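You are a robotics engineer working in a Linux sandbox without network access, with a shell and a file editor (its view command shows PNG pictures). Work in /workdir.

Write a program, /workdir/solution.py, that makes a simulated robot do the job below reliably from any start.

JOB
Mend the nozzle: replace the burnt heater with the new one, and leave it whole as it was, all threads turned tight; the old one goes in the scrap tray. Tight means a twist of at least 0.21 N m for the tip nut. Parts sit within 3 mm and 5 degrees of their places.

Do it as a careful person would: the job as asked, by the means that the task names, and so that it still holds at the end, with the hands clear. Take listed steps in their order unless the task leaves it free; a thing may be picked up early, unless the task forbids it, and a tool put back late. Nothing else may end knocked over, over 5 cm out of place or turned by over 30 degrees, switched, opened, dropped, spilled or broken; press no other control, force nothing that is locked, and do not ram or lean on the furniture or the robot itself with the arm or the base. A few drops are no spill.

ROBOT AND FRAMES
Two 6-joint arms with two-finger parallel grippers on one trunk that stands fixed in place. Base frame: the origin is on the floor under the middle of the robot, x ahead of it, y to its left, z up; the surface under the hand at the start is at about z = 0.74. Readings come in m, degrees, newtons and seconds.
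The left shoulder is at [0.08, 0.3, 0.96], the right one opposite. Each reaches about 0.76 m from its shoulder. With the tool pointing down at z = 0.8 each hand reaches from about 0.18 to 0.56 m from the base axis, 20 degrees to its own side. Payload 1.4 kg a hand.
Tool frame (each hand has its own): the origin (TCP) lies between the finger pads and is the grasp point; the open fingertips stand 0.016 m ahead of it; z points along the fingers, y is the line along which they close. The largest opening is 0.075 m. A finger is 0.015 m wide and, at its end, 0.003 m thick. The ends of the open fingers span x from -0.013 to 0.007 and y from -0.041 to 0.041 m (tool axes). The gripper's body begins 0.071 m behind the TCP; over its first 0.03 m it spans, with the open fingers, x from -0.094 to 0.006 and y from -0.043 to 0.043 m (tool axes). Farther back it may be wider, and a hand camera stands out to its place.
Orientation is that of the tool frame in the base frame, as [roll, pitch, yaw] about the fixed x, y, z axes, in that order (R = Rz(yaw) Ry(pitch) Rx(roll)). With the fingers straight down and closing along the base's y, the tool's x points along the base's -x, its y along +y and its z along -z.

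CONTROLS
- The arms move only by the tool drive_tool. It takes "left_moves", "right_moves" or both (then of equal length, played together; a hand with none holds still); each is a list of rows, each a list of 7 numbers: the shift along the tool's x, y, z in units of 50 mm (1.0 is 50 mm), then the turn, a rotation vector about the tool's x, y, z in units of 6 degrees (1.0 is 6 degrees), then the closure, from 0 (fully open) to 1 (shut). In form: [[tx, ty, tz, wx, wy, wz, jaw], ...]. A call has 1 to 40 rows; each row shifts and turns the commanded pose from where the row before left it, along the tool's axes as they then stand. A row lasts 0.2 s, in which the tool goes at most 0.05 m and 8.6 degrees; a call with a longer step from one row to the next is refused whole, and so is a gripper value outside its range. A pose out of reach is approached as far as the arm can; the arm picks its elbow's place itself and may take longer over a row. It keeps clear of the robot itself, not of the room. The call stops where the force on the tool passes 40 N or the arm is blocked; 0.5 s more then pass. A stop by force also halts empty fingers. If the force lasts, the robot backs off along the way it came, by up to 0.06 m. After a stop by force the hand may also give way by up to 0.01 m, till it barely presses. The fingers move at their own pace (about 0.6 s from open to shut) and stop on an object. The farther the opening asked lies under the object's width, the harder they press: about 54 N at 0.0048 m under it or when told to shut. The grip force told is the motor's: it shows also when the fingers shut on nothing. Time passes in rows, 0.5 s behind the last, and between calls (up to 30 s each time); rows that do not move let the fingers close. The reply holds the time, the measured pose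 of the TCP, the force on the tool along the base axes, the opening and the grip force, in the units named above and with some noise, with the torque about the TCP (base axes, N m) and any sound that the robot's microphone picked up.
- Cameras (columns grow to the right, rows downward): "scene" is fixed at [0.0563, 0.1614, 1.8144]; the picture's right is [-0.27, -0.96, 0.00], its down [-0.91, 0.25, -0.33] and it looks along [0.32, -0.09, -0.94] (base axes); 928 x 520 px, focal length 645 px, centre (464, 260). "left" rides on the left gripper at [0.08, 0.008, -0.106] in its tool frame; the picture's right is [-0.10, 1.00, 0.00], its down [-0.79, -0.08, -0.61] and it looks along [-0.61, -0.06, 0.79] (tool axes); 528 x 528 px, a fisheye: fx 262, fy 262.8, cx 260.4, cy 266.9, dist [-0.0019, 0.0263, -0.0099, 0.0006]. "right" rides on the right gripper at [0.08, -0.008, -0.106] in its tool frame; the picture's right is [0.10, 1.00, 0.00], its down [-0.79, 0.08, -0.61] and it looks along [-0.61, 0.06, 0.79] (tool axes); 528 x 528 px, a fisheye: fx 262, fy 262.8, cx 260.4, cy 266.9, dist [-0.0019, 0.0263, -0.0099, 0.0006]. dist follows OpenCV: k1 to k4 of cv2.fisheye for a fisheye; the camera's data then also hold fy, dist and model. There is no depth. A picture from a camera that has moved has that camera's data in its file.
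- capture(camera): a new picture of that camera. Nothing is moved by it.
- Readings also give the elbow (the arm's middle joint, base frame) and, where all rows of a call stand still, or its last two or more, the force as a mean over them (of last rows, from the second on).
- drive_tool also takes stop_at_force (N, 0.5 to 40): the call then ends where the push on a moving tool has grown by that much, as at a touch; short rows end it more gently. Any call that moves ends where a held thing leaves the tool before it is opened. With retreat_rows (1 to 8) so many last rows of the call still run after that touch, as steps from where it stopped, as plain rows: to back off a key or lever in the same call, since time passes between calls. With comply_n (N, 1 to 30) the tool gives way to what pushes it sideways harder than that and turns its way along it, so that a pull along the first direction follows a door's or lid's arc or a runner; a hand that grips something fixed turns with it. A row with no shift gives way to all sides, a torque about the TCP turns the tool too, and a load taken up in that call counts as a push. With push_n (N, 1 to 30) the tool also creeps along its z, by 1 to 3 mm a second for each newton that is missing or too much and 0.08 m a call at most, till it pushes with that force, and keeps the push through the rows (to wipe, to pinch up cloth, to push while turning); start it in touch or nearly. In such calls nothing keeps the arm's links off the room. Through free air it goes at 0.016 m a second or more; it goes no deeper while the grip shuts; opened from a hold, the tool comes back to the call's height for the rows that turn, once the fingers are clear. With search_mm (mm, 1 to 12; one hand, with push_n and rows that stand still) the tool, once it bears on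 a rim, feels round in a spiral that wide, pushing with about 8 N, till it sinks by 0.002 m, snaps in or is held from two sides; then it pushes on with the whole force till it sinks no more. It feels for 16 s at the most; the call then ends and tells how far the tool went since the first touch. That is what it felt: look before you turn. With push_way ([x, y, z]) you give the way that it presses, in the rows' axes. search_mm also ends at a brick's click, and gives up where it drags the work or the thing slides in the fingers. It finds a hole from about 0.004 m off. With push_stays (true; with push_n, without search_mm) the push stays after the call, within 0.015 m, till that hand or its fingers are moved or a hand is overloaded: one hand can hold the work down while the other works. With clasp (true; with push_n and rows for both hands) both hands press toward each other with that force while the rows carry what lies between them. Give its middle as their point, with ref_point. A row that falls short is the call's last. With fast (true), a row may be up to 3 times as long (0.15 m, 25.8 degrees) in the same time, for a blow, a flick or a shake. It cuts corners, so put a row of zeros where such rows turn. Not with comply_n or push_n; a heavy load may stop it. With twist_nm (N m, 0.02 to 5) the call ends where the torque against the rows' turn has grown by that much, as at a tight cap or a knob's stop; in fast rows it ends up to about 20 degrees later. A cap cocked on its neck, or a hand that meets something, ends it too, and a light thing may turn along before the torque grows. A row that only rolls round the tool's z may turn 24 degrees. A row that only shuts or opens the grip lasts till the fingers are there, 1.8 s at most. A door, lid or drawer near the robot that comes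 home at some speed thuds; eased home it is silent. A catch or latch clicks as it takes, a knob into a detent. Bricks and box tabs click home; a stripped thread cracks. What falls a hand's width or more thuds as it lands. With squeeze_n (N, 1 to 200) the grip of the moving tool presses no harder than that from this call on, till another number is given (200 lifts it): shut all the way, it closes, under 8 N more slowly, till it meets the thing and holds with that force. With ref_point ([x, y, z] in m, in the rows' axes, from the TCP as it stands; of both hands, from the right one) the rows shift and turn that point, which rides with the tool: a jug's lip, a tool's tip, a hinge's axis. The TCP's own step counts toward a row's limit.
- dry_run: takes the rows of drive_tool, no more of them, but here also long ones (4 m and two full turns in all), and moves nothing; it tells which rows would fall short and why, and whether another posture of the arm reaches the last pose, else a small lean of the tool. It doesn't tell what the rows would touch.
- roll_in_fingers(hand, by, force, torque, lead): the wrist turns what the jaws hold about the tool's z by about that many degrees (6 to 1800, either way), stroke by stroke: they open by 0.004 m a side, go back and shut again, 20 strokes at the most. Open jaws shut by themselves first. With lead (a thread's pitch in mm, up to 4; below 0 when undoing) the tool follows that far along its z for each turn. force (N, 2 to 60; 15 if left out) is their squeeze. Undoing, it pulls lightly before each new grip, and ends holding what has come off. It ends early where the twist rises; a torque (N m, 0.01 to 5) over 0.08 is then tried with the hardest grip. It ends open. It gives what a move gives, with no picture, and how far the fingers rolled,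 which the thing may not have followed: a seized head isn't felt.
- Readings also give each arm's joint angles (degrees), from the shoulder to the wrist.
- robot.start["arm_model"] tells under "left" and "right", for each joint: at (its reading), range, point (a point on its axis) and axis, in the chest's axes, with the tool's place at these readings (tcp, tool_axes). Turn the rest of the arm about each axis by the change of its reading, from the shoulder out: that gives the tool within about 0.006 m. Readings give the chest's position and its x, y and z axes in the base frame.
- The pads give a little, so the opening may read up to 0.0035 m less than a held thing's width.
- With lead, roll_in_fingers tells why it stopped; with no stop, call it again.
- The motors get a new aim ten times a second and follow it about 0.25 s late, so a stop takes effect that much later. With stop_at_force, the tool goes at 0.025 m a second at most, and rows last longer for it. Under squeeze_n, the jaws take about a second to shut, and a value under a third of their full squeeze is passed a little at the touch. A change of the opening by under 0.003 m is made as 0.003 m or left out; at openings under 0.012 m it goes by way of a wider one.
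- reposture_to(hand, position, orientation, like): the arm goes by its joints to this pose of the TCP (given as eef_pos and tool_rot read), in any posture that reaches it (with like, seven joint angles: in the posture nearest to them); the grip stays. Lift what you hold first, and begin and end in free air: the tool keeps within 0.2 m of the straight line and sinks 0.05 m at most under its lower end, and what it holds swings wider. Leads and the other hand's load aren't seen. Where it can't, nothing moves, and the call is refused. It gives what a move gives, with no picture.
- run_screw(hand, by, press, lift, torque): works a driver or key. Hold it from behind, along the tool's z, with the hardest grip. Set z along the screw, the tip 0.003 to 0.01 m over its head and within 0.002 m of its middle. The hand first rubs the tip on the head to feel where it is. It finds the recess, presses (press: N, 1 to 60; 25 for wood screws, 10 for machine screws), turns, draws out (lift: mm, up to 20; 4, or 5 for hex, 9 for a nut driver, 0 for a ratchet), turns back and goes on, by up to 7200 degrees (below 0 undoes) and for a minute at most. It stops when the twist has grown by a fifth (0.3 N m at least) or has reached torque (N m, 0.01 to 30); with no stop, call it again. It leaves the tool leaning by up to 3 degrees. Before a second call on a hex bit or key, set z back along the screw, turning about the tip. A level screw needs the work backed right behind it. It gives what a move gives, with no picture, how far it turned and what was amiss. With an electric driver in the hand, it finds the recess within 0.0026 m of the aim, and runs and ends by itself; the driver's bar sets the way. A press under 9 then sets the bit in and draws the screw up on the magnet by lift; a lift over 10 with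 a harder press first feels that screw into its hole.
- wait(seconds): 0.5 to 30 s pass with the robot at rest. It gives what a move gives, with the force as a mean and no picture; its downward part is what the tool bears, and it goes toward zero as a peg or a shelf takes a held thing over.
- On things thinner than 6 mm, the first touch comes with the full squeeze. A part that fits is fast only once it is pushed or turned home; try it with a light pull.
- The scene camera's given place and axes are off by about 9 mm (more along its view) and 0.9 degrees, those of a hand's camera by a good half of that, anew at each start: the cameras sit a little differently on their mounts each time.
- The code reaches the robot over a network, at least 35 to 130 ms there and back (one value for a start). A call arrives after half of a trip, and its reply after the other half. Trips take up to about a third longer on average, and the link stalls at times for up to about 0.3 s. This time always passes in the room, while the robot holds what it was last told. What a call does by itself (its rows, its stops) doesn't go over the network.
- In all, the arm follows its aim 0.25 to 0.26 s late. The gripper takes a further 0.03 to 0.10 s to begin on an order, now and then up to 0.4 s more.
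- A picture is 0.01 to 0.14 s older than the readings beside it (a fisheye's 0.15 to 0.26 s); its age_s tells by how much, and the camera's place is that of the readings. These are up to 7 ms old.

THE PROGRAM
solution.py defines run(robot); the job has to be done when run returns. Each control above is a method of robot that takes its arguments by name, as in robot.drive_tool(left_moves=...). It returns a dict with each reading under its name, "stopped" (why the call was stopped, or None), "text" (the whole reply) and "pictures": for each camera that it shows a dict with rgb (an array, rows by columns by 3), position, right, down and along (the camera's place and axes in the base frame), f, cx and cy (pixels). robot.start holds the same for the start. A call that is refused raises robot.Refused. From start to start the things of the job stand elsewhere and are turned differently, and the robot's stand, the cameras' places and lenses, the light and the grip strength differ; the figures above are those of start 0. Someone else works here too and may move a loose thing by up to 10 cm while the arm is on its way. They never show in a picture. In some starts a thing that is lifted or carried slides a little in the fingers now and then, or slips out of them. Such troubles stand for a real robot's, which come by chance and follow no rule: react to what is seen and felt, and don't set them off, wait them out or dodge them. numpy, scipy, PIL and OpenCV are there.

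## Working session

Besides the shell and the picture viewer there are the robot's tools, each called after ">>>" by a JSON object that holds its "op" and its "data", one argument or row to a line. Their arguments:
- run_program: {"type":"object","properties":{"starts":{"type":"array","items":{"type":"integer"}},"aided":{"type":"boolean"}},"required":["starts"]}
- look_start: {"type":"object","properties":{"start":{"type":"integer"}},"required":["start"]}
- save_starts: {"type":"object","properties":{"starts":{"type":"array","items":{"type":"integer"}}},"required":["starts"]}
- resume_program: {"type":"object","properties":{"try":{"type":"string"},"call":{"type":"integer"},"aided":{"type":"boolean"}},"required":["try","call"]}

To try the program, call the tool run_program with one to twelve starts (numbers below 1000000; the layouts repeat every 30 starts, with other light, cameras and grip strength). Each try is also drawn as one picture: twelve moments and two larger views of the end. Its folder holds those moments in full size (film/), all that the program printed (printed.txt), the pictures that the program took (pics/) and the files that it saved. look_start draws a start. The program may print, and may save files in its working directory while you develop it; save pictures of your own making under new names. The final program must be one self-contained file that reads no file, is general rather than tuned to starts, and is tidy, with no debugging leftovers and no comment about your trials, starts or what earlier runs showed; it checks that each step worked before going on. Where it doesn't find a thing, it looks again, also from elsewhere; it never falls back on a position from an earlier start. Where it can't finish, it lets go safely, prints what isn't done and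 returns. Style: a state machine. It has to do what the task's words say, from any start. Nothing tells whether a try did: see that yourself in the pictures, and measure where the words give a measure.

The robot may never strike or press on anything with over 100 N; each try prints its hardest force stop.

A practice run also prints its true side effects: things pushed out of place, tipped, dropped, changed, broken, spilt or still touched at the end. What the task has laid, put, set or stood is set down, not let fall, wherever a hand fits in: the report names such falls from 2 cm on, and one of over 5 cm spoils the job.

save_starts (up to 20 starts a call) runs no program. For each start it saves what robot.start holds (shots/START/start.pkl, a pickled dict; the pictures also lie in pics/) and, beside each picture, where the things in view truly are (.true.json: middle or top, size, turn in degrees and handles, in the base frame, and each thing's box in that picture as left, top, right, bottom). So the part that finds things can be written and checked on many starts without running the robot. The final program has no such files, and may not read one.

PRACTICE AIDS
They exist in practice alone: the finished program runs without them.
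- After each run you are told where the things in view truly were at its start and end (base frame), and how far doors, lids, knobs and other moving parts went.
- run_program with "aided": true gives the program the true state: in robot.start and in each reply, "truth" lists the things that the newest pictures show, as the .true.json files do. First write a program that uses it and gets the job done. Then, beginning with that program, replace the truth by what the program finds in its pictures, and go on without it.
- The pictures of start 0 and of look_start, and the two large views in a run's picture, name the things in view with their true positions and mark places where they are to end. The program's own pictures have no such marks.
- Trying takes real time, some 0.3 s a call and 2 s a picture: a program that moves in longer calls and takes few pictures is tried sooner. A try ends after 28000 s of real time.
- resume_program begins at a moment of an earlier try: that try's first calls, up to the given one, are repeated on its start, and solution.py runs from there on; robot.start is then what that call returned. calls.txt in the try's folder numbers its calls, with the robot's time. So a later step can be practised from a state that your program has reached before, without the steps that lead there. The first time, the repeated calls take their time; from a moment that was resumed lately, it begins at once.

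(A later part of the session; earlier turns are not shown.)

>>> {"op": "run_program", "data": {
  "starts": [0,5],
  "aided": true
}}

```text
start 0: the program ran to its end; ended at 1017 s after 687 calls; force stops 0; side effects: none; picture: runs/019_start0/film.png
truly, at the start (base frame, m): new heater middle [0.28, -0.023, 0.768], turned -23.0 degrees; shield tube middle [0.48, 0.1, 0.823], turned -90.0 degrees; insulating ring middle [0.48, 0.1, 0.853], turned -90.0 degrees; tip nut middle [0.48, 0.1, 0.865], turned -90.0 degrees; tip cap middle [0.48, 0.1, 0.881], turned -90.0 degrees; burnt heater middle [0.48, 0.1, 0.817], turned -90.0 degrees; scrap top [0.5, -0.18, 0.744], turned -90.0 degrees; scrap tray middle [0.5, -0.18, 0.754], turned -90.0 degrees; core middle [0.249, 0.08, 0.764], turned -78.0 degrees; leaflet middle [0.758, 0.129, 0.873], turned -99.0 degrees
truly, at the end (base frame, m): shield tube middle [0.48, 0.1, 0.823], turned -92.0 degrees; insulating ring middle [0.48, 0.1, 0.853], turned -101.0 degrees; tip nut middle [0.48, 0.1, 0.865], turned -77.0 degrees; tip cap middle [0.48, 0.1, 0.881], turned -92.0 degrees; burnt heater middle [0.5, -0.182, 0.771], turned -142.0 degrees; scrap top [0.5, -0.18, 0.744], turned -90.0 degrees; core middle [0.249, 0.08, 0.764], turned -78.0 degrees; leaflet middle [0.758, 0.129, 0.873], turned -99.0 degrees; scrap tray middle [0.5, -0.18, 0.754], turned -90.0 degrees
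end inspect clock 1017.1 calls 687

start 5: the program ran to its end; ended at 290 s after 183 calls; force stops 0; side effects: none; picture: runs/019_start5/film.png
truly, at the start (base frame, m): new heater middle [0.537, 0.319, 0.768], turned -35.0 degrees; shield tube middle [0.48, 0.2, 0.823], turned -90.0 degrees; insulating ring middle [0.48, 0.2, 0.853], turned -90.0 degrees; tip nut middle [0.48, 0.2, 0.865], turned -90.0 degrees; tip cap middle [0.48, 0.2, 0.881], turned -90.0 degrees; burnt heater middle [0.48, 0.2, 0.817], turned -90.0 degrees; scrap top [0.512, 0.014, 0.744], turned 22.0 degrees; core middle [0.249, 0.18, 0.764], turned -78.0 degrees; scrap tray middle [0.512, 0.014, 0.754], turned 22.0 degrees; leaflet middle [0.755, 0.088, 0.873], turned -87.0 degrees
truly, at the end (base frame, m): new heater middle [0.537, 0.319, 0.768], turned -35.0 degrees; shield tube middle [0.48, 0.199, 0.823], turned -89.0 degrees; insulating ring middle [0.392, 0.404, 0.745], turned -55.0 degrees; tip nut middle [0.353, 0.298, 0.746], turned -27.0 degrees; tip cap middle [0.418, 0.337, 0.748], turned -70.0 degrees; scrap top [0.512, 0.014, 0.744], turned 22.0 degrees; core middle [0.249, 0.18, 0.764], turned -78.0 degrees; scrap tray middle [0.512, 0.014, 0.754], turned 22.0 degrees
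Trouble: the insulating ring has left the fingers.
end recover clock 289.6 calls 183
```

```bash
cd /workdir/runs/019_start0 && grep -n "==" dev.txt | cut -c1-100 | tail -22; awk '/== put_on/{f=1} f' dev.txt | cut -c1-200 | head -90
```

```text
281:[ 244  401.2] == pick_up part=burnt heater arm=left stack=0 cpu=12
284:[ 247  413.7] == pick_up part=burnt heater arm=right stack=0 cpu=13
299:[ 259  430.6] == scrap part=burnt heater arm=right stack=0 cpu=15
313:[ 270  446.0] == pick_up part=new heater arm=right stack=0 cpu=16
315:[ 271  449.9] == pick_up part=new heater arm=left stack=0 cpu=16
334:[ 287  471.6] == put_on part=new heater arm=left stack=0 cpu=17
374:[ 326  519.3] == leave_on part=new heater arm=left stack=0 cpu=18
380:[ 330  523.2] == pick_up part=shield tube arm=left stack=1 cpu=19
399:[ 346  543.8] == put_on part=shield tube arm=left stack=1 cpu=19
429:[ 375  580.4] == leave_on part=shield tube arm=left stack=1 cpu=20
435:[ 379  584.2] == pick_up part=insulating ring arm=left stack=2 cpu=20
450:[ 391  600.2] == put_on part=insulating ring arm=left stack=2 cpu=21
486:[ 426  643.7] == leave_on part=insulating ring arm=left stack=2 cpu=22
492:[ 430  647.1] == pick_up part=tip nut arm=left stack=3 cpu=22
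507:[ 442  664.2] == put_on part=tip nut arm=left stack=3 cpu=23
521:[ 455  683.9] == start_nut part=tip nut arm=left stack=3 cpu=23
526:[ 459  689.7] == tighten part=tip nut arm=left stack=4 cpu=23
720:[ 645  963.5] == pick_up part=tip cap arm=left stack=4 cpu=26
733:[ 655  978.5] == put_on part=tip cap arm=left stack=4 cpu=26
751:[ 672 1000.1] == press_cap part=tip cap arm=left stack=4 cpu=27
764:[ 683 1013.6] == leave_on part=tip cap arm=left stack=4 cpu=27
770:[ 687 1017.1] == inspect part=tip cap arm=left stack=5 cpu=27
[ 287  471.6] == put_on part=new heater arm=left stack=0 cpu=17
[ 288  476.8]       l n=18 foot=[ -4.4  -3.4 167.4] hd=-25.1 lag=[-0.6 -0.4  0.3 -0.6  0.3 -0.1] F=[-2.  1. -2.] Mz=0.0 gap=28.8 
[ 289  476.8]   look#41 sighted=True trim=[ 0.5  0.   0.1 -0.   0.  -0. ] held share=0.77 foot_in_tool=[13.8  0.1 45.3] axis=[-0.346 -0.005 -0.938] lean=1.1 foot=[ -5.   -3.8 169.1] err=[-0.6  0.3 -0.
[ 290  478.4]       l n=1 foot=[ -0.8  -1.1 155.5] hd=-24.7 lag=[-0.8 -1.6  1.6 -1.7  0.2 -0.6] F=[ 1. -1. -2.] Mz=-0.02 gap=28.8 
[ 291  479.5]       l n=1 foot=[ -1.4   0.9 153. ] hd=-24.5 lag=[-0.7 -2.   1.5 -1.6 -0.5 -0.9] F=[ 1. -1. -1.] Mz=0.01 gap=28.8 
[ 292  480.6]       l n=1 foot=[ -1.7  -0.1 151. ] hd=-25.0 lag=[-0.2 -2.   1.1 -1.2 -0.3 -0.8] F=[ 2. -0. -1.] Mz=-0.02 gap=28.8 
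[ 293  481.6]       l n=1 foot=[ -1.6  -0.5 151.3] hd=-24.4 lag=[-0.3 -2.1  0.4 -1.3 -0.3 -0.3] F=[ 0.  0. -2.] Mz=-0.05 gap=28.8 
[ 294  482.7]       l n=1 foot=[ -1.7  -0.9 151.4] hd=-24.6 lag=[-0.4 -2.1  0.7 -1.3 -0.5 -0.7] F=[ 0. -1. -2.] Mz=0.01 gap=28.8 
[ 295  483.8]       l n=1 foot=[ -0.4  -1.  151.7] hd=-24.6 lag=[-0.5 -2.1  0.9 -1.  -0.3 -1.1] F=[-0.  0. -2.] Mz=0.01 gap=28.8 
[ 296  483.8]   look#42 sighted=True trim=[ 0.3 -0.2 -0.5  0.   0.1 -0. ] held share=0.77 foot_in_tool=[13.8  0.2 45.2] axis=[-0.345 -0.006 -0.938] lean=0.7 foot=[ -0.6  -1.1 151.1] err=[-0.5  0.8 -0.
[ 297  485.8]       l n=3 foot=[ -4.1  -0.  132.7] hd=-24.7 lag=[-0.4 -1.5  1.2 -1.7 -0.4 -0.6] F=[ 0. -1. -0.] Mz=0.02 gap=28.8 
[ 298  486.8]       l n=1 foot=[ -2.7  -0.6 127.9] hd=-24.8 lag=[-0.5 -1.9  0.7 -1.  -0.5 -0.8] F=[ 2. -1. -1.] Mz=0.0 gap=28.8 
[ 299  487.9]       l n=1 foot=[ -2.5  -0.3 129. ] hd=-25.0 lag=[-0.6 -1.9 -0.5 -0.4 -0.6 -0.8] F=[ 0. -0. -1.] Mz=0.02 gap=28.8 
[ 300  488.9]       l n=1 foot=[ -1.9  -1.5 130.2] hd=-24.8 lag=[-0.7 -1.8 -0.3 -0.7 -0.5 -0.4] F=[-0.  1. -2.] Mz=-0.01 gap=28.8 
[ 301  490.0]       l n=1 foot=[ -0.1   2.3 130.2] hd=-24.4 lag=[-0.6 -1.8  0.5 -0.8  0.  -0.6] F=[ 1. -2. -2.] Mz=0.0 gap=28.8 
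[ 302  491.1]       l n=1 foot=[ -2.1  -0.3 129.2] hd=-24.8 lag=[-0.2 -1.6  0.  -0.6 -0.5 -0.7] F=[ 2. -1. -2.] Mz=0.01 gap=28.8 
[ 303  492.1]       l n=1 foot=[ -4.3   0.5 130.8] hd=-24.8 lag=[-0.4 -1.6 -0.5 -0.3 -0.6 -0.8] F=[-2.  1. -2.] Mz=0.03 gap=28.8 
[ 304  493.4]       l n=2 foot=[ -2.7  -0.2 126.4] hd=-24.7 lag=[-0.3 -0.7  0.8 -1.2 -0.3 -0.4] F=[-0. -1. -1.] Mz=0.0 gap=28.8 
[ 305  494.7]       l n=2 foot=[ -3.3  -0.5 121.1] hd=-24.7 lag=[-0.4 -0.5  0.3 -0.9 -0.6 -0.6] F=[ 2.  0. -0.] Mz=0.01 gap=28.8 
[ 306  495.8]       l n=1 foot=[ -3.1  -0.6 117.7] hd=-24.9 lag=[-0.4 -0.2  0.3 -0.8 -0.6 -0.5] F=[ 0. -0. -1.] Mz=0.01 gap=28.8 
[ 307  497.1]       l n=2 foot=[ -2.1  -1.  115.3] hd=-24.9 lag=[-0.3  0.1  0.6 -0.9 -0.5 -0.3] F=[ 1. -0. -1.] Mz=0.0 gap=28.8 
[ 308  498.4]       l n=2 foot=[ -1.6  -0.8 110.9] hd=-24.9 lag=[-0.4  0.2  0.7 -0.9 -0.5 -0.3] F=[ 0.  0. -1.] Mz=-0.03 gap=28.8 
[ 309  499.7]       l n=2 foot=[ -1.4  -0.8 107.4] hd=-24.9 lag=[-0.5 -0.   0.7 -0.9 -0.7 -0.3] F=[ 0. -0. -1.] Mz=0.0 gap=28.8 
[ 310  500.9]       l n=2 foot=[ -1.4  -0.8 102.5] hd=-24.9 lag=[-0.5  0.1  0.7 -0.9 -0.7 -0.3] F=[ 1.  0. -0.] Mz=-0.02 gap=28.8 
[ 311  502.0]       l n=1 foot=[ -1.4  -0.8 100.5] hd=-24.9 lag=[-0.5 -0.2  1.1 -1.3 -0.7 -0.4] F=[ 1.  0. -0.] Mz=-0.01 gap=28.8 
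[ 312  503.3]       l n=2 foot=[-1.6 -0.7 95.4] hd=-24.8 lag=[-0.5  0.3  0.4 -0.6 -0.7 -0.3] F=[ 1. -0. -1.] Mz=0.03 gap=28.8 
[ 313  504.5]       l n=2 foot=[-1.5 -0.8 87. ] hd=-24.8 lag=[-0.5  0.2  0.4 -0.4 -0.7 -0.4] F=[-0.  1. -0.] Mz=0.02 gap=28.8 
[ 314  505.6]       l n=1 foot=[-1.5 -0.8 85. ] hd=-24.9 lag=[-0.5 -0.9  0.5 -0.6 -0.7 -0.4] F=[ 1. -1. -1.] Mz=0.03 gap=28.8 
[ 315  506.7]       l n=1 foot=[-1.4 -0.8 81.8] hd=-24.8 lag=[-0.6 -0.2  0.2 -0.4 -0.8 -0.4] F=[ 2. -0.  0.] Mz=-0.01 gap=28.8 
[ 316  507.7]       l n=1 foot=[-1.5 -0.8 75.4] hd=-24.8 lag=[-0.5  0.4  0.  -0.1 -0.8 -0.5] F=[ 1.  0. -1.] Mz=-0.03 gap=28.8 
[ 317  508.8]       l n=1 foot=[-1.5 -0.8 74.5] hd=-24.8 lag=[-0.5  0.1  0.3 -0.5 -0.8 -0.5] F=[ 1.  0. -0.] Mz=0.03 gap=28.8 
[ 318  510.1]       l n=2 foot=[-1.7 -1.1 66.8] hd=-24.9 lag=[-0.4  0.2  0.4 -0.3 -0.6 -0.4] F=[-2.  1. -1.] Mz=0.04 gap=28.8 
[ 319  511.1]       l n=1 foot=[-0.9 -1.  66.5] hd=-24.8 lag=[-0.6 -0.8  0.5 -0.6 -0.8 -0.5] F=[ 3. -2. -1.] Mz=0.0 gap=28.8 
[ 320  512.2]       l n=1 foot=[-1.3 -1.2 61.7] hd=-24.9 lag=[-0.4  0.7  0.1 -0.2 -0.6 -0.4] F=[ 2. -0. -1.] Mz=0.02 gap=28.8 
[ 321  513.3]       l n=1 foot=[-1.6 -1.  56.1] hd=-24.9 lag=[-0.3  0.4  0.4 -0.4 -0.6 -0.4] F=[ 2. -0. -1.] Mz=0.04 gap=28.8 
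[ 322  514.5]       l n=1 foot=[-1.  -0.8 52.5] hd=-24.8 lag=[-0.5 -0.3  0.   0.  -0.7 -0.4] F=[ 1. -1. -1.] Mz=0.0 gap=28.8 
[ 323  515.5]       l n=1 foot=[-1.4 -1.  49.9] hd=-24.8 lag=[-0.4  0.8 -0.2 -0.2 -0.7 -0.5] F=[ 1. -0. -0.] Mz=-0.01 gap=28.8 
[ 324  516.6]       l n=1 foot=[-1.2 -1.1 48.7] hd=-24.8 lag=[-0.4  0.8  0.4 -0.9 -0.6 -0.5] F=[-2.  0.  2.] Mz=0.0 gap=28.8 
[ 325  517.9]       l n=2 foot=[-1.1 -0.8 48.5] hd=-24.8 lag=[-0.5  1.1  1.  -1.6 -0.6 -0.4] F=[-1.  1.  4.] Mz=-0.02 gap=28.8 
[ 326  519.3]       l n=3 foot=[-1.1 -0.7 48.5] hd=-24.8 lag=[-0.4  1.5  1.4 -2.3 -0.6 -0.3] F=[-3.  2.  5.] Mz=0.0 gap=28.8 
[ 326  519.3] == leave_on part=new heater arm=left stack=0 cpu=18
[ 327  520.2]       l n=1 grip=[-1.2 -0.4 89.8] hd=-24.7 lag=[-0.2  0.1  0.1 -0.1 -0.1 -0.1] F=[ 1. -0. -2.] Mz=0.0 gap=28.8 
[ 328  521.3]       l n=0 grip=[-1.4 -0.6 89.6] hd=-24.8 lag=[-0.1  0.1 -0.  -0.1 -0.  -0. ] F=[0. 0. 0.] Mz=-0.02 gap=53.8 
[ 329  523.2]       l n=5 grip=[ -2.9  -0.8 174.8] hd=-24.9 lag=[-0.2 -0.9 -0.5  0.2  0.   0. ] F=[ 1. -1. -0.] Mz=0.02 gap=53.8 
[ 330  523.2]   look#43 sighted=True trim=[ 0.7 -0.4 -0.5  0.1  0.1 -0. ]
[ 330  523.2]   on_post new heater at [-0.2  0.2 48.7] yaw=60.0 lean=0.4 share=0.58 true z=50.5 yaw=18.0 tilt=0
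[ 330  523.2] == pick_up part=shield tube arm=left stack=1 cpu=19
[ 331  524.6]       l n=0 grip=[ -2.7  -1.2 175.8] hd=-24.9 lag=[-0.2 -1.  -0.  -0.3  0.   0. ] F=[ 1.  0. -1.] Mz=-0.02 gap=60.8 
[ 332  529.1]       l n=18 grip=[-114.8   71.8   97.2] hd=-20.9 lag=[-1.  -0.9  0.6 -0.8 -0.2 -1. ] F=[ 1. -1.  0.] Mz=-0.04 gap=60.8 
[ 333  529.1]   look#44 sighted=True trim=[-0.6  0.4 -1.  -0.1 -0.1  0. ]
[ 333  529.1]   spot shield tube r=0.025 -> True [363.7 185.1 738.4] ('err', array([-0.5,  0.6, -1.6]))
[ 334  530.6]       l n=2 grip=[-115.6   73.4   66. ] hd=-20.7 lag=[-1.1  0.8  0.1 -0.4 -0.3 -1.2] F=[-1.  0.  1.] Mz=-0.04 gap=60.8 
[ 335  530.6]   look#45 sighted=False trim=[-0.6  0.4 -1.  -0.1 -0.1  0. ]
[ 335  530.6]   spot shield tube r=0.025 -> True [363.4 185.8 738.4] ('err', array([-0.8,  1.1, -1.6]))
[ 336  532.6]       l n=4 grip=[-116.9   74.7   32.6] hd=-20.6 lag=[-1.   0.9 -0.1 -0.3 -0.6 -1.2] F=[-0. -1.  1.] Mz=0.02 gap=60.8 
[ 337  533.6]       l n=1 grip=[-116.2   78.4   32. ] hd=-20.4 lag=[-1.1  0.9 -0.9  0.4 -0.9 -1.4] F=[-0. -0.  1.] Mz=0.03 gap=60.8 
[ 338  534.7]       l n=1 grip=[-110.3   76.8   33.1] hd=-20.7 lag=[-0.9  0.6 -0.5 -0.2 -0.8 -1. ] F=[-2.  0. -1.] Mz=0.04 gap=60.8 
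[ 339  535.8]       l n=1 grip=[-113.4   80.4   32.9] hd=-20.7 lag=[-0.8 -0.7  0.4  0.1 -0.  -0.7] F=[ 1. -0. -1.] Mz=0.01 gap=60.8 
[ 340  536.8]       l n=1 grip=[-113.8   78.8   34.6] hd=-19.9 lag=[-0.4 -0.4 -0.  -0.6 -0.7 -0.5] F=[ 1.  0. -2.] Mz=-0.02 gap=60.8 
[ 341  538.0]       l n=1 grip=[-112.1   76.1   33.8] hd=-20.8 lag=[-0.4  0.7 -0.4 -0.4 -0.7 -0.8] F=[-2.  0.  0.] Mz=0.01 gap=60.8 
[ 342  539.1]       l n=1 grip=[-115.2   77.5   33.5] hd=-20.8 lag=[-0.7  0.5  0.4 -0.1 -0.4 -1. ] F=[-0.  1. -0.] Mz=0.04 gap=60.8 
[ 343  539.9]       l n=1 grip=[-116.6   75.7   33.7] hd=-20.8 lag=[-0.4  0.   0.1 -0.3 -0.  -0.3] F=[-0.  1. -2.] Mz=-0.05 gap=60.8 
[ 344  542.1]       l n=0 grip=[-116.9   76.2   33.6] hd=-20.6 lag=[-0.5  0.   0.  -0.4 -0.4 -0.5] F=[0. 0. 0.] Mz=0.01 gap=36.5 {'squeeze_n': 40}
[ 345  543.8]       l n=4 foot=[-116.1   74.7   56.7] hd=-20.6 lag=[-0.8 -1.4 -1.   0.5 -0.7 -1.1] F=[-0. -0. -2.] Mz=0.05 gap=36.5 
[ 346  543.8]   look#46 sighted=False trim=[-0.6  0.4 -1.  -0.1 -0.1  0. ] held share=0.82 foot_in_tool=[ 8.6 -0.1 41.2] axis=[-0.336 -0.    -0.942] lean=0.9 foot=[-116.2   74.7   56.7] err=[-0.4  1.7
[ 346  543.8] == put_on part=shield tube arm=left stack=1 cpu=19
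[ 347  550.0]       l n=24 foot=[ -3.8  -1.6 168.3] hd=-24.3 lag=[-0.3  0.3 -0.8  0.2 -0.2 -0.8] F=[-2.  1. -2.] Mz=-0.01 gap=36.5 
[ 348  550.0]   look#47 sighted=True trim=[ 0.6 -0.5 -0.   0.1  0.1  0. ] held share=0.83 foot_in_tool=[ 8.6 -0.2 41.3] axis=[-0.338  0.003 -0.941] lean=1.3 foot=[ -2.8  -2.4 169.2] err=[-0.4  0.5  0.
[ 349  551.3]       l n=1 foot=[ -5.5  -1.8 147.4] hd=-25.1 lag=[-0.6 -2.   0.7 -1.3 -0.4 -1. ] F=[ 2. -0. -2.] Mz=0.06 gap=36.5 
[ 350  552.3]       l n=1 foot=[ -2.1  -0.7 153.2] hd=-25.1 lag=[-0.8 -1.6  0.5 -1.1 -0.  -0.9] F=[ 4. -3. -0.] Mz=0.05 gap=36.5 
[ 351  553.5]       l n=1 foot=[ -0.6   0.3 154.4] hd=-24.5 lag=[-0.8 -1.6 -0.4 -1.1 -0.7 -0.5] F=[ 0. -1. -3.] Mz=0.04 gap=36.5 
[ 352  554.5]       l n=1 foot=[ -0.1  -0.4 155.2] hd=-24.5 lag=[-0.8 -1.2 -0.1 -0.5 -0.7 -0.8] F=[ 1. -1. -1.] Mz=0.03 gap=36.5 
[ 353  554.5]   look#48 sighted=True trim=[ 0.1  0.  -0.5  0.1 -0.1 -0. ] held share=0.86 foot_in_tool=[ 8.6 -0.2 41.3] axis=[-0.338  0.002 -0.941] lean=0.3 foot=[ -0.4   0.1 154.8] err=[-1.5  0.1 -0.
[ 354  557.3]       l n=8 foot=[ -4.5   2.2 106.6] hd=-24.5 lag=[-0.3  0.5  0.1 -1.  -0.3 -0.4] F=[ 1.  0. -1.] Mz=-0.03 gap=36.5 
[ 355  558.3]       l n=1 foot=[ -0.1  -0.1 106.3] hd=-24.6 lag=[-0.2 -0.7 -0.3 -0.6 -0.6 -0.6] F=[ 0.  1. -2.] Mz=-0.03 gap=36.5 
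[ 356  559.4]       l n=1 foot=[ -2.4   0.4 107.1] hd=-24.7 lag=[-0.1 -0.5 -0.3 -0.1 -0.5 -0.9] F=[ 0.  0. -1.] Mz=0.03 gap=36.5 
[ 357  560.5]       l n=1 foot=[ -2.3   0.5 107.1] hd=-24.7 lag=[-0.1 -0.8  0.5 -1.  -0.3 -1. ] F=[-1.  0. -2.] Mz=0.03 gap=36.5 
[ 358  561.5]       l n=1 foot=[ -1.3  -0.6 107.4] hd=-24.7 lag=[-0.3 -0.9  0.6 -1.2 -0.5 -1.2] F=[ 1. -0. -1.] Mz=0.03 gap=36.5 
[ 359  562.6]       l n=1 foot=[ -1.2  -0.7 107.4] hd=-24.8 lag=[-0.4 -1.   0.7 -1.3 -0.2 -1. ] F=[ 0. -1. -1.] Mz=0.0 gap=36.5 
[ 360  563.6]       l n=1 foot=[ -0.8   1.4 106.7] hd=-24.9 lag=[-0.4 -1.1  0.6 -1.1  0.  -0.7] F=[ 0. -1. -1.] Mz=0.02 gap=36.5 
[ 361  564.9]       l n=2 foot=[ -1.9   0.  102.1] hd=-24.5 lag=[-0.2  0.5  0.2 -0.5 -0.6 -0.2] F=[ 1.  0. -1.] Mz=-0.03 gap=36.5 
[ 362  566.0]       l n=1 foot=[-2.3  0.2 93.7] hd=-24.7 lag=[-0.2  0.1  0.4 -0.5 -0.6 -0.5] F=[ 1.  0. -1.] Mz=-0.04 gap=36.5 
[ 363  567.0]       l n=1 foot=[-2.4  0.4 91.6] hd=-24.6 lag=[-0.3 -0.9  0.2 -0.5 -0.5 -0.6] F=[ 2. -1. -0.] Mz=-0.01 gap=36.5 
[ 364  568.1]       l n=1 foot=[-2.4  0.  87.5] hd=-24.7 lag=[-0.3 -0.4  0.  -0.3 -0.6 -0.6] F=[-1.  1. -2.] Mz=0.02 gap=36.5 
[ 365  569.1]       l n=1 foot=[-2.3  0.4 85.1] hd=-24.6 lag=[-0.3  0.3  0.  -0.5 -0.6 -0.6] F=[ 0.  1. -2.] Mz=0.01 gap=36.5 
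[ 366  570.2]       l n=1 foot=[-2.2 -0.1 78.1] hd=-24.7 lag=[-0.3  0.5 -0.2  0.1 -0.6 -0.6] F=[-0.  0. -2.] Mz=0.01 gap=36.5 
[ 367  571.2]       l n=1 foot=[-1.6 -0.1 77.5] hd=-24.6 lag=[-0.4 -0.  -0.4 -0.7 -0.6 -0.6] F=[-2.  1. -1.] Mz=-0.05 gap=36.5 
[ 368  572.3]       l n=1 foot=[-1.9 -0.3 71.3] hd=-24.7 lag=[-0.3  0.4 -0.1 -0.  -0.6 -0.6] F=[ 2.  0. -1.] Mz=0.02 gap=36.5 
[ 369  573.4]       l n=1 foot=[-2.2 -0.3 68.2] hd=-24.7 lag=[-0.2  0.3  0.  -0.7 -0.4 -0.5] F=[-1.  0. -1.] Mz=-0.04 gap=36.5 
[ 370  574.5]       l n=1 foot=[-1.5 -0.1 64.9] hd=-24.7 lag=[-0.4 -0.4  0.  -0.2 -0.5 -0.6] F=[ 1. -0. -2.] Mz=0.01 gap=36.5 
```

```bash
cd /workdir/runs/019_start5 && tail -n 22 dev.txt | cut -c1-260
```

```text
[ 167  267.2] == take_off part=insulating ring arm=left stack=3 cpu=6
[ 168  268.3]       l n=0 grip=[-120.1   93.2   67.9] hd=0.5 lag=[-0.5 -1.3 -1.3  1.9  0.2 -0.3] F=[-1.  0. -1.] Mz=0.03 gap=60.2 
[ 169  272.9]       l n=19 grip=[ -0.5  -3.3 178.5] hd=-13.9 lag=[-0.2  0.4 -1.   1.2  0.4 -1. ] F=[-2.  1. -1.] Mz=0.03 gap=60.2 
[ 170  272.9]   look#18 sighted=True trim=[-0.3 -0.4  0.3 -0.1 -0.3 -0. ]
[ 170  272.9]   on_post insulating ring at [ -0.9   0.3 108.1] yaw=0.0 lean=0.3 share=0.64 true z=108.0 yaw=30.0 tilt=0
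[ 171  274.5]       l n=3 grip=[ -1.3  -4.8 120.6] hd=-14.3 lag=[-0.6  0.2  0.3 -0.  -0.3 -0.8] F=[1. 0. 0.] Mz=0.02 gap=60.2 
[ 172  274.5]   look#19 sighted=True trim=[ 0.2 -0.6  0.2  0.  -0.3 -0. ]
[ 173  275.7]       l n=1 grip=[  0.3  -2.  117.2] hd=-14.2 lag=[-0.8 -1.   0.2  0.3 -0.7 -1.1] F=[ 2. -0.  0.] Mz=0.05 gap=60.2 
[ 174  276.6]       l n=1 grip=[  1.1   0.9 117.5] hd=-14.3 lag=[-0.6 -1.4 -0.6  1.  -0.5 -0.6] F=[-1. -0.  0.] Mz=0.0 gap=60.2 
[ 175  277.6]       l n=1 grip=[ -0.7   0.2 119.1] hd=-13.9 lag=[-0.1 -1.3 -0.9  1.2  0.3 -0.1] F=[-0.  0. -0.] Mz=0.0 gap=60.2 
[ 176  278.6]       l n=1 grip=[ -0.9  -0.5 118.6] hd=-14.1 lag=[-0.3 -0.4 -1.1  1.3 -0.5 -0.5] F=[-1. -0. -0.] Mz=-0.01 gap=60.2 
[ 177  279.6]       l n=1 grip=[  0.3  -1.1 120. ] hd=-14.2 lag=[-0.4 -0.9 -0.8  1.  -0.5 -0.7] F=[-0. -1. -0.] Mz=-0.01 gap=60.2 
[ 178  280.6]       l n=1 grip=[ -1.7   0.6 116.8] hd=-14.2 lag=[-0.4 -1.  -0.1  0.6  0.2 -0.7] F=[ 1.  0. -0.] Mz=0.02 gap=60.2 
[ 179  281.3]       l n=1 grip=[ -1.4  -0.5 116.6] hd=-14.1 lag=[-0.2  0.  -0.1  0.3  0.  -0.2] F=[ 2.  0. -0.] Mz=-0.02 gap=60.2 
[ 180  282.9]       l n=0 grip=[ -0.4  -0.5 116.4] hd=-14.0 lag=[-0.2 -0.  -0.2  0.6 -0.2 -0.2] F=[1. 0. 2.] Mz=-0.03 gap=35.4 {'squeeze_n': 40}
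[ 180  282.9] == draw_off part=insulating ring arm=left stack=3 cpu=7
[ 181  285.5]       l n=9 foot=[ -0.7  -1.7 164.2] hd=-14.1 lag=[-0.4 -1.2 -1.6  1.8 -0.4 -0.2] F=[ 0. -1. -1.] Mz=0.01 gap=35.4 
[ 182  285.5]   look#20 sighted=True trim=[ 0.1 -1.1 -0.4  0.2 -0.1 -0.2] held share=0.82 foot_in_tool=[ 2.9 -0.2 14.4] axis=[-0.341  0.001 -0.94 ] lean=0.5 foot=[ -1.3  -2.3 164. ] err=[-1.1  0.7 -0. ] truetilt=0
[ 182  285.5] == park part=insulating ring arm=left stack=2 cpu=7
[ 183  289.6]    !! stopped in row 17 (left hand): the held thing left the tool; the commanded pose is now the measured one ['heard: thud', 'stopped in row 17 (left hand): the held thing left the tool; the commanded pose is now the measured one']
[ 183  289.6] >>> Trouble: the insulating ring has left the fingers.
[ 183  289.6] == recover part=insulating ring arm=left stack=2 cpu=7
```

View /workdir/runs/019_start0/film.png

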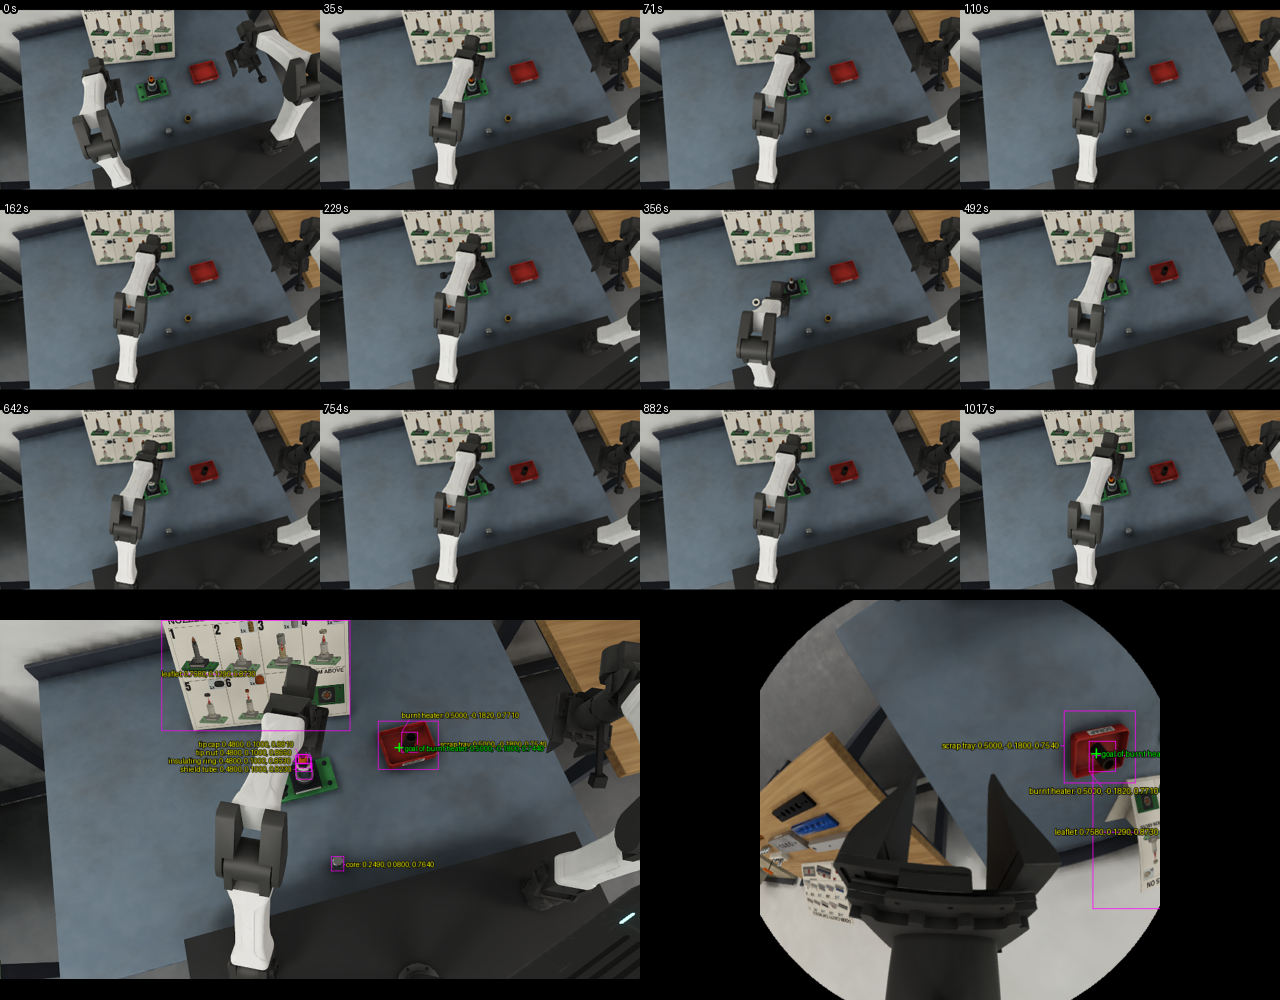

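```bash
cd /workdir/runs/019_start0 && sed -n '507,532p' dev.txt | cut -c1-190; echo ...; sed -n '533,700p' dev.txt | grep -E "on_post|!!" | cut -c1-200; echo ...;  sed -n '690,720p' dev.txt | cut -c1-190; sed -n '745,770p' dev.txt | cut -c1-190; cat printed.txt
```

```text
[ 442  664.2] == put_on part=tip nut arm=left stack=3 cpu=23
[ 443  670.5]       l n=24 foot=[ -1.2  -3.6 171.6] hd=-24.8 lag=[-0.2  0.2  0.   0.1 -0.3 -0.8] F=[ 1. -0. -1.] Mz=0.02 gap=28.3 
[ 444  670.5]   look#59 sighted=True trim=[ 0.3  0.2 -0.4 -0.  -0.  -0.1] held share=0.87 foot_in_tool=[ 3.   0.  18.5] axis=[-0.347 -0.001 -0.938] lean=0.4 foot=[ -0.4  -3.5 171.7] err=[-0.
[ 445  671.9]       l n=1 foot=[ -1.1  -4.  160.1] hd=-25.0 lag=[-0.6 -0.8  1.4 -1.3 -0.8 -1.1] F=[ 0.  0. -0.] Mz=0.01 gap=28.3 
[ 446  673.0]       l n=1 foot=[ -0.2  -2.7 158.3] hd=-24.9 lag=[-0.8 -1.1  1.7 -1.5 -0.9 -1.1] F=[ 0. -1.  1.] Mz=0.02 gap=28.3 
[ 447  674.0]       l n=1 foot=[  0.   -0.2 156.4] hd=-24.8 lag=[-0.8 -1.3  1.2 -1.2 -1.  -1. ] F=[ 2. -1. -1.] Mz=0.03 gap=28.3 
[ 448  674.0]   look#60 sighted=True trim=[ 0.3  0.2 -0.5  0.  -0.1 -0. ] held share=0.84 foot_in_tool=[ 2.8 -0.  18.7] axis=[-0.34  -0.003 -0.94 ] lean=0.3 foot=[  0.3  -0.3 156.1] err=[-0.
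[ 449  676.1]       l n=4 foot=[  0.1   0.2 138.4] hd=-24.5 lag=[-0.4  0.5  1.  -1.  -0.6 -0.5] F=[-0.  0.  0.] Mz=-0.01 gap=28.3 
[ 450  677.1]       l n=1 foot=[ -0.5  -0.6 135.9] hd=-24.7 lag=[-0.4 -0.7  1.3 -1.3 -0.6 -0.7] F=[2. 0. 0.] Mz=0.02 gap=28.3 
[ 451  678.4]       l n=2 foot=[  0.2  -0.9 134.1] hd=-24.7 lag=[-0.3  0.3  1.  -0.9 -0.1 -0.5] F=[-1.  2. -1.] Mz=0.02 gap=28.3 
[ 452  679.7]       l n=2 foot=[ -0.5  -1.  130.4] hd=-24.7 lag=[-0.3  0.4  0.9 -1.1 -0.2 -0.5] F=[0. 1. 0.] Mz=-0.03 gap=28.3 
[ 453  680.9]       l n=2 foot=[ -0.3  -0.4 126.6] hd=-24.7 lag=[-0.3  0.6  1.2 -1.3 -0.6 -0.5] F=[1. 0. 1.] Mz=0.02 gap=28.3 
[ 454  682.2]       l n=2 foot=[ -0.5  -0.  125.9] hd=-24.6 lag=[-0.3  0.5  1.7 -2.1 -0.9 -0.5] F=[-1.  2.  4.] Mz=-0.01 gap=28.3 
[ 455  683.9]       l n=3 foot=[ -0.4  -0.  125.7] hd=-24.6 lag=[-0.3  0.9  2.1 -2.7 -0.9 -0.5] F=[1. 1. 9.] Mz=0.03 gap=28.3 
[ 455  683.9] == start_nut part=tip nut arm=left stack=3 cpu=23
[ 456  686.6]       l n=9 foot=[ -0.1  -1.6 125.7] hd=-84.3 lag=[-0.5  0.8  0.2  0.1 -1.6 -1.3] F=[-4.  2. -1.] Mz=0.03 gap=28.3 
[ 457  687.4]       l n=1 grip=[ -0.1  -0.1 138.1] hd=-84.1 lag=[-0.1  0.1 -0.   0.  -0.1 -0.1] F=[-0.  2. -1.] Mz=-0.02 gap=28.3 
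[ 458  688.6]       l n=0 grip=[ -0.2  -0.  138.1] hd=-84.2 lag=[-0.1  0.1 -0.1  0.  -0.1 -0. ] F=[-0.  1. -1.] Mz=0.0 gap=53.3 
[ 459  689.7]       l n=1 grip=[ -0.2  -0.1 138.1] hd=-84.2 lag=[-0. -0.  0. -0. -0. -0.] F=[-1. -0.  0.] Mz=-0.02 gap=53.3 
[ 459  689.7] == tighten part=tip nut arm=left stack=4 cpu=23
[ 460  689.7]   look#61 sighted=True trim=[ 0.8  1.  -0.2  0.1  0.4  0.2]
[ 460  689.7]   on_post tip nut at [  0.3   0.3 126.2] yaw=36.1 lean=0.6 share=0.86 true z=127.5 yaw=4.0 tilt=0
[ 461  692.3]       l n=7 grip=[  0.9  -1.3 139. ] hd=36.6 lag=[-0.2 -0.1  1.  -0.6  0.2 -0.3] F=[-2.  2. -0.] Mz=-0.04 gap=53.3 {'fast': True}
[ 462  692.3]   look#62 sighted=True trim=[-0.5  0.4  0.4  0.2 -0.2 -0.2]
[ 462  692.3]   on_post tip nut at [ -0.4  -0.2 126.5] yaw=36.7 lean=0.5 share=0.91 true z=127.5 yaw=4.0 tilt=0
[ 463  693.7]       l n=1 grip=[ -0.5  -4.7 139.4] hd=36.7 lag=[-0.5  0.2  0.5 -0.2 -0.2 -0.2] F=[-3.  1. -1.] Mz=-0.02 gap=53.3 
...
[ 491  742.5]   on_post tip nut at [ -0.7  -0.5 124.3] yaw=36.5 lean=0.9 share=0.88 true z=125.5 yaw=4.0 tilt=0
[ 516  787.2]   on_post tip nut at [ -0.5  -0.4 122.4] yaw=35.7 lean=0.6 share=0.82 true z=123.5 yaw=3.0 tilt=0
[ 541  832.4]   on_post tip nut at [ -0.4  -0.4 120.7] yaw=35.8 lean=0.2 share=0.72 true z=121.5 yaw=3.0 tilt=0
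[ 596  906.4]   on_post tip nut at [  0.1   0.1 118.2] yaw=24.8 lean=0.9 share=0.74 true z=119.5 yaw=52.0 tilt=0
...
[ 617  931.6]       l n=1 grip=[  0.8  -2.4 134.9] hd=-85.4 lag=[-0.5  1.1  0.9  0.3 -0.5 -1.3] F=[-2.  1.  2.] Mz=0.08 gap=28.1 
[ 618  932.7]       l n=1 grip=[  1.2  -2.4 135.2] hd=-85.3 lag=[-0.2 -0.3  0.6 -0.4 -0.  -0.1] F=[-5.  2. -0.] Mz=0.02 gap=28.1 
[ 619  933.8]       l n=0 grip=[  1.5  -2.7 135.7] hd=-85.3 lag=[-0.1 -0.2  0.6 -0.3 -0.  -0.1] F=[-2.  3. -1.] Mz=0.0 gap=53.0 
[ 620  936.1]       l n=7 grip=[  0.8   1.9 130.1] hd=35.0 lag=[ 0.1  0.6 -0.4  0.4  0.4  0.2] F=[-2.  1. -1.] Mz=-0.01 gap=53.0 {'fast': True}
[ 621  936.9]       l n=1 grip=[  0.8   1.8 132.1] hd=35.0 lag=[-0.   0.1  0.4 -0.4 -0.  -0. ] F=[-2.  1. -1.] Mz=0.01 gap=53.0 
[ 622  938.6]       l n=0 grip=[  1.5   1.  131.9] hd=34.9 lag=[-0.  -0.   0.4 -0.3  0.1  0. ] F=[0. 1. 0.] Mz=0.04 gap=28.4 {'squeeze_n': 40}
[ 623  939.9]       l n=2 grip=[  1.3   0.4 132. ] hd=23.5 lag=[ 0.1 -1.   1.6 -1.4 -0.5 -1. ] F=[2. 1. 1.] Mz=0.06 gap=28.4 
[ 624  941.1]       l n=2 grip=[  1.5   0.2 131.9] hd=11.6 lag=[ 0.  -1.3  2.  -1.7 -0.6 -1.1] F=[1. 0. 2.] Mz=0.05 gap=28.4 
[ 625  942.2]       l n=1 grip=[  1.3   0.1 131.9] hd=8.5 lag=[ 0.2 -0.9  1.3 -1.1 -0.7 -1.1] F=[ 1.  0. -1.] Mz=0.09 gap=28.4 
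[ 626  943.3]       l n=1 grip=[  1.3  -0.2 131.9] hd=5.5 lag=[ 0.1 -1.   1.6 -1.4 -0.7 -1. ] F=[1. 1. 1.] Mz=0.05 gap=28.4 
[ 627  944.4]       l n=1 grip=[  1.3  -0.1 131.8] hd=2.7 lag=[-0.  -1.1  1.7 -1.5 -0.8 -1.2] F=[1. 1. 1.] Mz=0.0 gap=28.4 
[ 628  945.4]       l n=1 grip=[  1.3  -0.3 131.8] hd=-0.5 lag=[-0.  -1.2  2.  -1.7 -0.8 -1. ] F=[ 1. -0.  0.] Mz=0.04 gap=28.4 
[ 629  946.5]       l n=1 grip=[  1.3  -0.3 131.8] hd=-3.7 lag=[-0.  -0.9  1.4 -1.1 -0.8 -0.9] F=[ 0.  0. -0.] Mz=0.04 gap=28.4 
[ 630  947.8]       l n=2 grip=[  1.   -0.5 131.4] hd=-15.4 lag=[-0.1 -0.4  0.6 -0.4 -0.9 -1.2] F=[1. 0. 2.] Mz=0.06 gap=28.4 
[ 631  948.9]       l n=1 grip=[  0.9  -0.6 131.2] hd=-18.4 lag=[-0.2  0.8  0.7 -0.3 -0.9 -1.3] F=[-0. -0.  4.] Mz=0.05 gap=28.4 
[ 632  949.9]       l n=1 grip=[  1.   -0.7 131.3] hd=-21.2 lag=[-0.2  0.4  0.7 -0.3 -1.  -1.5] F=[-0.  1.  1.] Mz=0.09 gap=28.4 
[ 633  951.0]       l n=1 grip=[  1.   -1.1 131.3] hd=-24.1 lag=[-0.3  0.4  0.9 -0.2 -0.9 -1.6] F=[0. 0. 2.] Mz=0.15 gap=28.4 
[ 634  952.0]       l n=1 grip=[  1.2  -0.7 131.4] hd=-26.8 lag=[-0.3 -0.   0.7 -0.3 -0.9 -1.7] F=[-1.  1.  1.] Mz=0.11 gap=28.4 
[ 635  953.1]       l n=1 grip=[  1.   -0.6 131.1] hd=-29.5 lag=[-0.2  0.7  0.7  0.4 -1.  -2.1] F=[-2.  1.  1.] Mz=0.21 gap=28.4 
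[ 636  954.2]       l n=1 grip=[  1.1  -0.8 131.2] hd=-32.6 lag=[-0.2  0.6  0.5  0.6 -1.  -2. ] F=[-1. -0.  2.] Mz=0.2 gap=28.4 
[ 637  955.3]       l n=1 grip=[  1.1  -0.8 130.9] hd=-35.1 lag=[-0.2  0.7  0.3  0.5 -1.  -2.4] F=[-3.  1.  0.] Mz=0.25 gap=28.4 
[ 638  956.4]       l n=1 grip=[  1.   -0.9 131. ] hd=-37.8 lag=[-0.2  0.6  0.5  0.7 -1.1 -2.8] F=[-1. -1.  2.] Mz=0.28 gap=28.4 
[ 639  957.5]       l n=1 grip=[  1.   -1.  131.1] hd=-40.4 lag=[-0.1  0.8 -0.2  0.7 -1.1 -3.2] F=[-1.  0.  1.] Mz=0.35 gap=28.4 
[ 640  958.5]       l n=1 grip=[  1.   -1.2 131. ] hd=-43.4 lag=[-0.1  0.7  0.2  0.6 -0.9 -3.2] F=[-1.  0.  1.] Mz=0.39 gap=28.4 
[ 641  960.1]       l n=1 grip=[  0.9  -1.4 131. ] hd=-45.9 lag=[-0.1  0.8  0.4  0.8 -1.  -3.7] F=[0. 0. 3.] Mz=0.5 gap=28.6 
[ 642  961.0]       l n=1 grip=[  1.2  -1.  131.7] hd=-45.7 lag=[-0.2  0.2 -0.2  0.2 -0.2 -0.2] F=[-2.  1. -0.] Mz=-0.01 gap=28.6 
[ 643  962.1]       l n=0 grip=[  1.   -1.1 131.4] hd=-45.8 lag=[-0.2  0.   0.  -0.  -0.1 -0.2] F=[-1.  1.  0.] Mz=-0.02 gap=52.6 
[ 644  963.5]       l n=3 grip=[  3.   -2.2 178.3] hd=-45.8 lag=[-0.2 -0.2  1.  -0.2 -0.2  0. ] F=[-3.  2. -2.] Mz=0.01 gap=52.6 
[ 645  963.5]   look#67 sighted=True trim=[ 0.2 -0.4  0.3 -0.1  0.1 -0.1]
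[ 645  963.5]   on_post tip nut at [ -0.    0.  117.5] yaw=15.1 lean=0.8 share=0.87 true z=118.5 yaw=43.0 tilt=0
[ 645  963.5] == pick_up part=tip cap arm=left stack=4 cpu=26
[ 667  994.0]       l n=2 foot=[  0.7  -0.6 149.8] hd=-24.6 lag=[-0.   0.3  0.8 -0.6 -0.1 -0.3] F=[2. 0. 0.] Mz=0.01 gap=20.8 
[ 668  995.2]       l n=2 foot=[ -0.1  -0.2 146.8] hd=-24.7 lag=[-0.   0.5  1.  -1.1 -0.1 -0.4] F=[-0.  0.  0.] Mz=0.0 gap=20.8 
[ 669  996.5]       l n=2 foot=[ -2.1   0.7 142. ] hd=-24.7 lag=[-0.1  0.7  0.7 -1.3 -0.2 -0.3] F=[1. 0. 1.] Mz=0.02 gap=20.8 
[ 670  997.8]       l n=2 foot=[ -2.4   0.8 135. ] hd=-24.6 lag=[-0.   0.3  1.  -1.5 -0.2 -0.4] F=[-2.  1.  3.] Mz=0.01 gap=20.8 
[ 671  998.9]       l n=1 foot=[ -2.3   0.7 135.2] hd=-24.9 lag=[-0.  -0.5  1.  -1.7 -0.3 -0.3] F=[ 2. -0.  4.] Mz=0.01 gap=20.8 
[ 672 1000.1]       l n=2 foot=[ -2.1   0.6 134.6] hd=-24.8 lag=[-0.1  1.   1.5 -2.2 -0.1 -0.1] F=[-2.  1.  6.] Mz=-0.02 gap=20.8 
[ 672 1000.1] == press_cap part=tip cap arm=left stack=4 cpu=27
[ 673 1001.2]       l n=1 foot=[ -2.1   0.6 134.8] hd=-24.8 lag=[-0.1  1.   1.5 -2.2 -0.1 -0.1] F=[0. 1. 6.] Mz=0.01 gap=20.8 
[ 674 1002.2]       l n=1 foot=[ -2.1   0.6 134.5] hd=-24.8 lag=[-0.1  1.5  1.5 -2.4 -0.1 -0.1] F=[-1.  2.  8.] Mz=-0.01 gap=20.8 
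[ 675 1003.3]    !! None ['heard: snap']
[ 675 1003.3]       l n=1 foot=[ -2.5   1.1 133.4] hd=-24.7 lag=[-0.1  1.8  1.7 -2.9 -0.2 -0.1] F=[-1.  2. 10.] Mz=-0.03 gap=20.8 
[ 676 1004.4]       l n=1 foot=[ -2.7   0.5 133.1] hd=-24.9 lag=[ 0.   2.2  1.9 -3.3 -0.4 -0. ] F=[-2.  2. 11.] Mz=0.04 gap=20.8 
[ 677 1005.6]       l n=2 foot=[ -2.4   1.1 133.1] hd=-24.7 lag=[-0.1  2.3  2.5 -4.1  0.1 -0. ] F=[-4.  1. 10.] Mz=-0.03 gap=20.8 
[ 678 1006.9]       l n=2 foot=[ -2.2   0.7 133. ] hd=-24.7 lag=[-0.1  3.1  2.1 -3.8 -0.3 -0.2] F=[-2.  1. 13.] Mz=0.03 gap=20.8 
[ 679 1008.2]       l n=2 foot=[ -2.2   0.7 132.8] hd=-24.6 lag=[-0.   3.3  2.6 -4.6 -0.2 -0.3] F=[-5.  1. 13.] Mz=0.03 gap=20.8 
[ 680 1009.4]       l n=2 foot=[ -2.1   0.7 132.7] hd=-24.7 lag=[-0.1  3.5  3.2 -5.3 -0.2 -0.3] F=[-4.  1. 15.] Mz=0.06 gap=20.8 
[ 681 1010.7]       l n=2 foot=[ -2.    0.7 132.6] hd=-24.6 lag=[-0.1  4.   3.3 -5.7 -0.2 -0.3] F=[-4.  3. 16.] Mz=0.01 gap=20.8 
[ 682 1012.2]       l n=3 foot=[ -2.1   1.  132.3] hd=-24.6 lag=[-0.1  4.4  3.5 -6.2 -0.3 -0.3] F=[-6.  3. 19.] Mz=0.01 gap=20.8 
[ 683 1013.6]       l n=3 foot=[ -2.1   0.7 132.1] hd=-24.6 lag=[-0.1  4.6  4.  -6.9 -0.3 -0.3] F=[-6.  4. 20.] Mz=0.04 gap=20.8 
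[ 683 1013.6] == leave_on part=tip cap arm=left stack=4 cpu=27
[ 684 1014.7]       l n=1 grip=[ -3.    0.9 147.1] hd=-24.5 lag=[ 0.   0.2  0.1 -0.3 -0.  -0.1] F=[-2.  1.  0.] Mz=0.0 gap=20.8 
[ 685 1015.8]       l n=0 grip=[ -2.9   0.9 147. ] hd=-24.6 lag=[ 0.   0.3 -0.  -0.1 -0.  -0.1] F=[-2.  1.  0.] Mz=0.0 gap=45.8 
[ 686 1017.1]       l n=2 grip=[ -3.4   1.  173.1] hd=-24.6 lag=[-0.  -1.5 -0.1  0.1  0.   0.1] F=[ 0.  0. -1.] Mz=0.0 gap=45.8 
[ 687 1017.1]   look#73 sighted=True trim=[-0.3  0.3 -0.6 -0.1 -0.1 -0.1]
[ 687 1017.1]   on_post tip cap at [ -0.7   0.2 131.9] yaw=0.0 lean=1.4 share=0.71 true z=132.5 yaw=28.0 tilt=0
[ 687 1017.1] == inspect part=tip cap arm=left stack=5 cpu=27
end inspect clock 1017.1 calls 687
```

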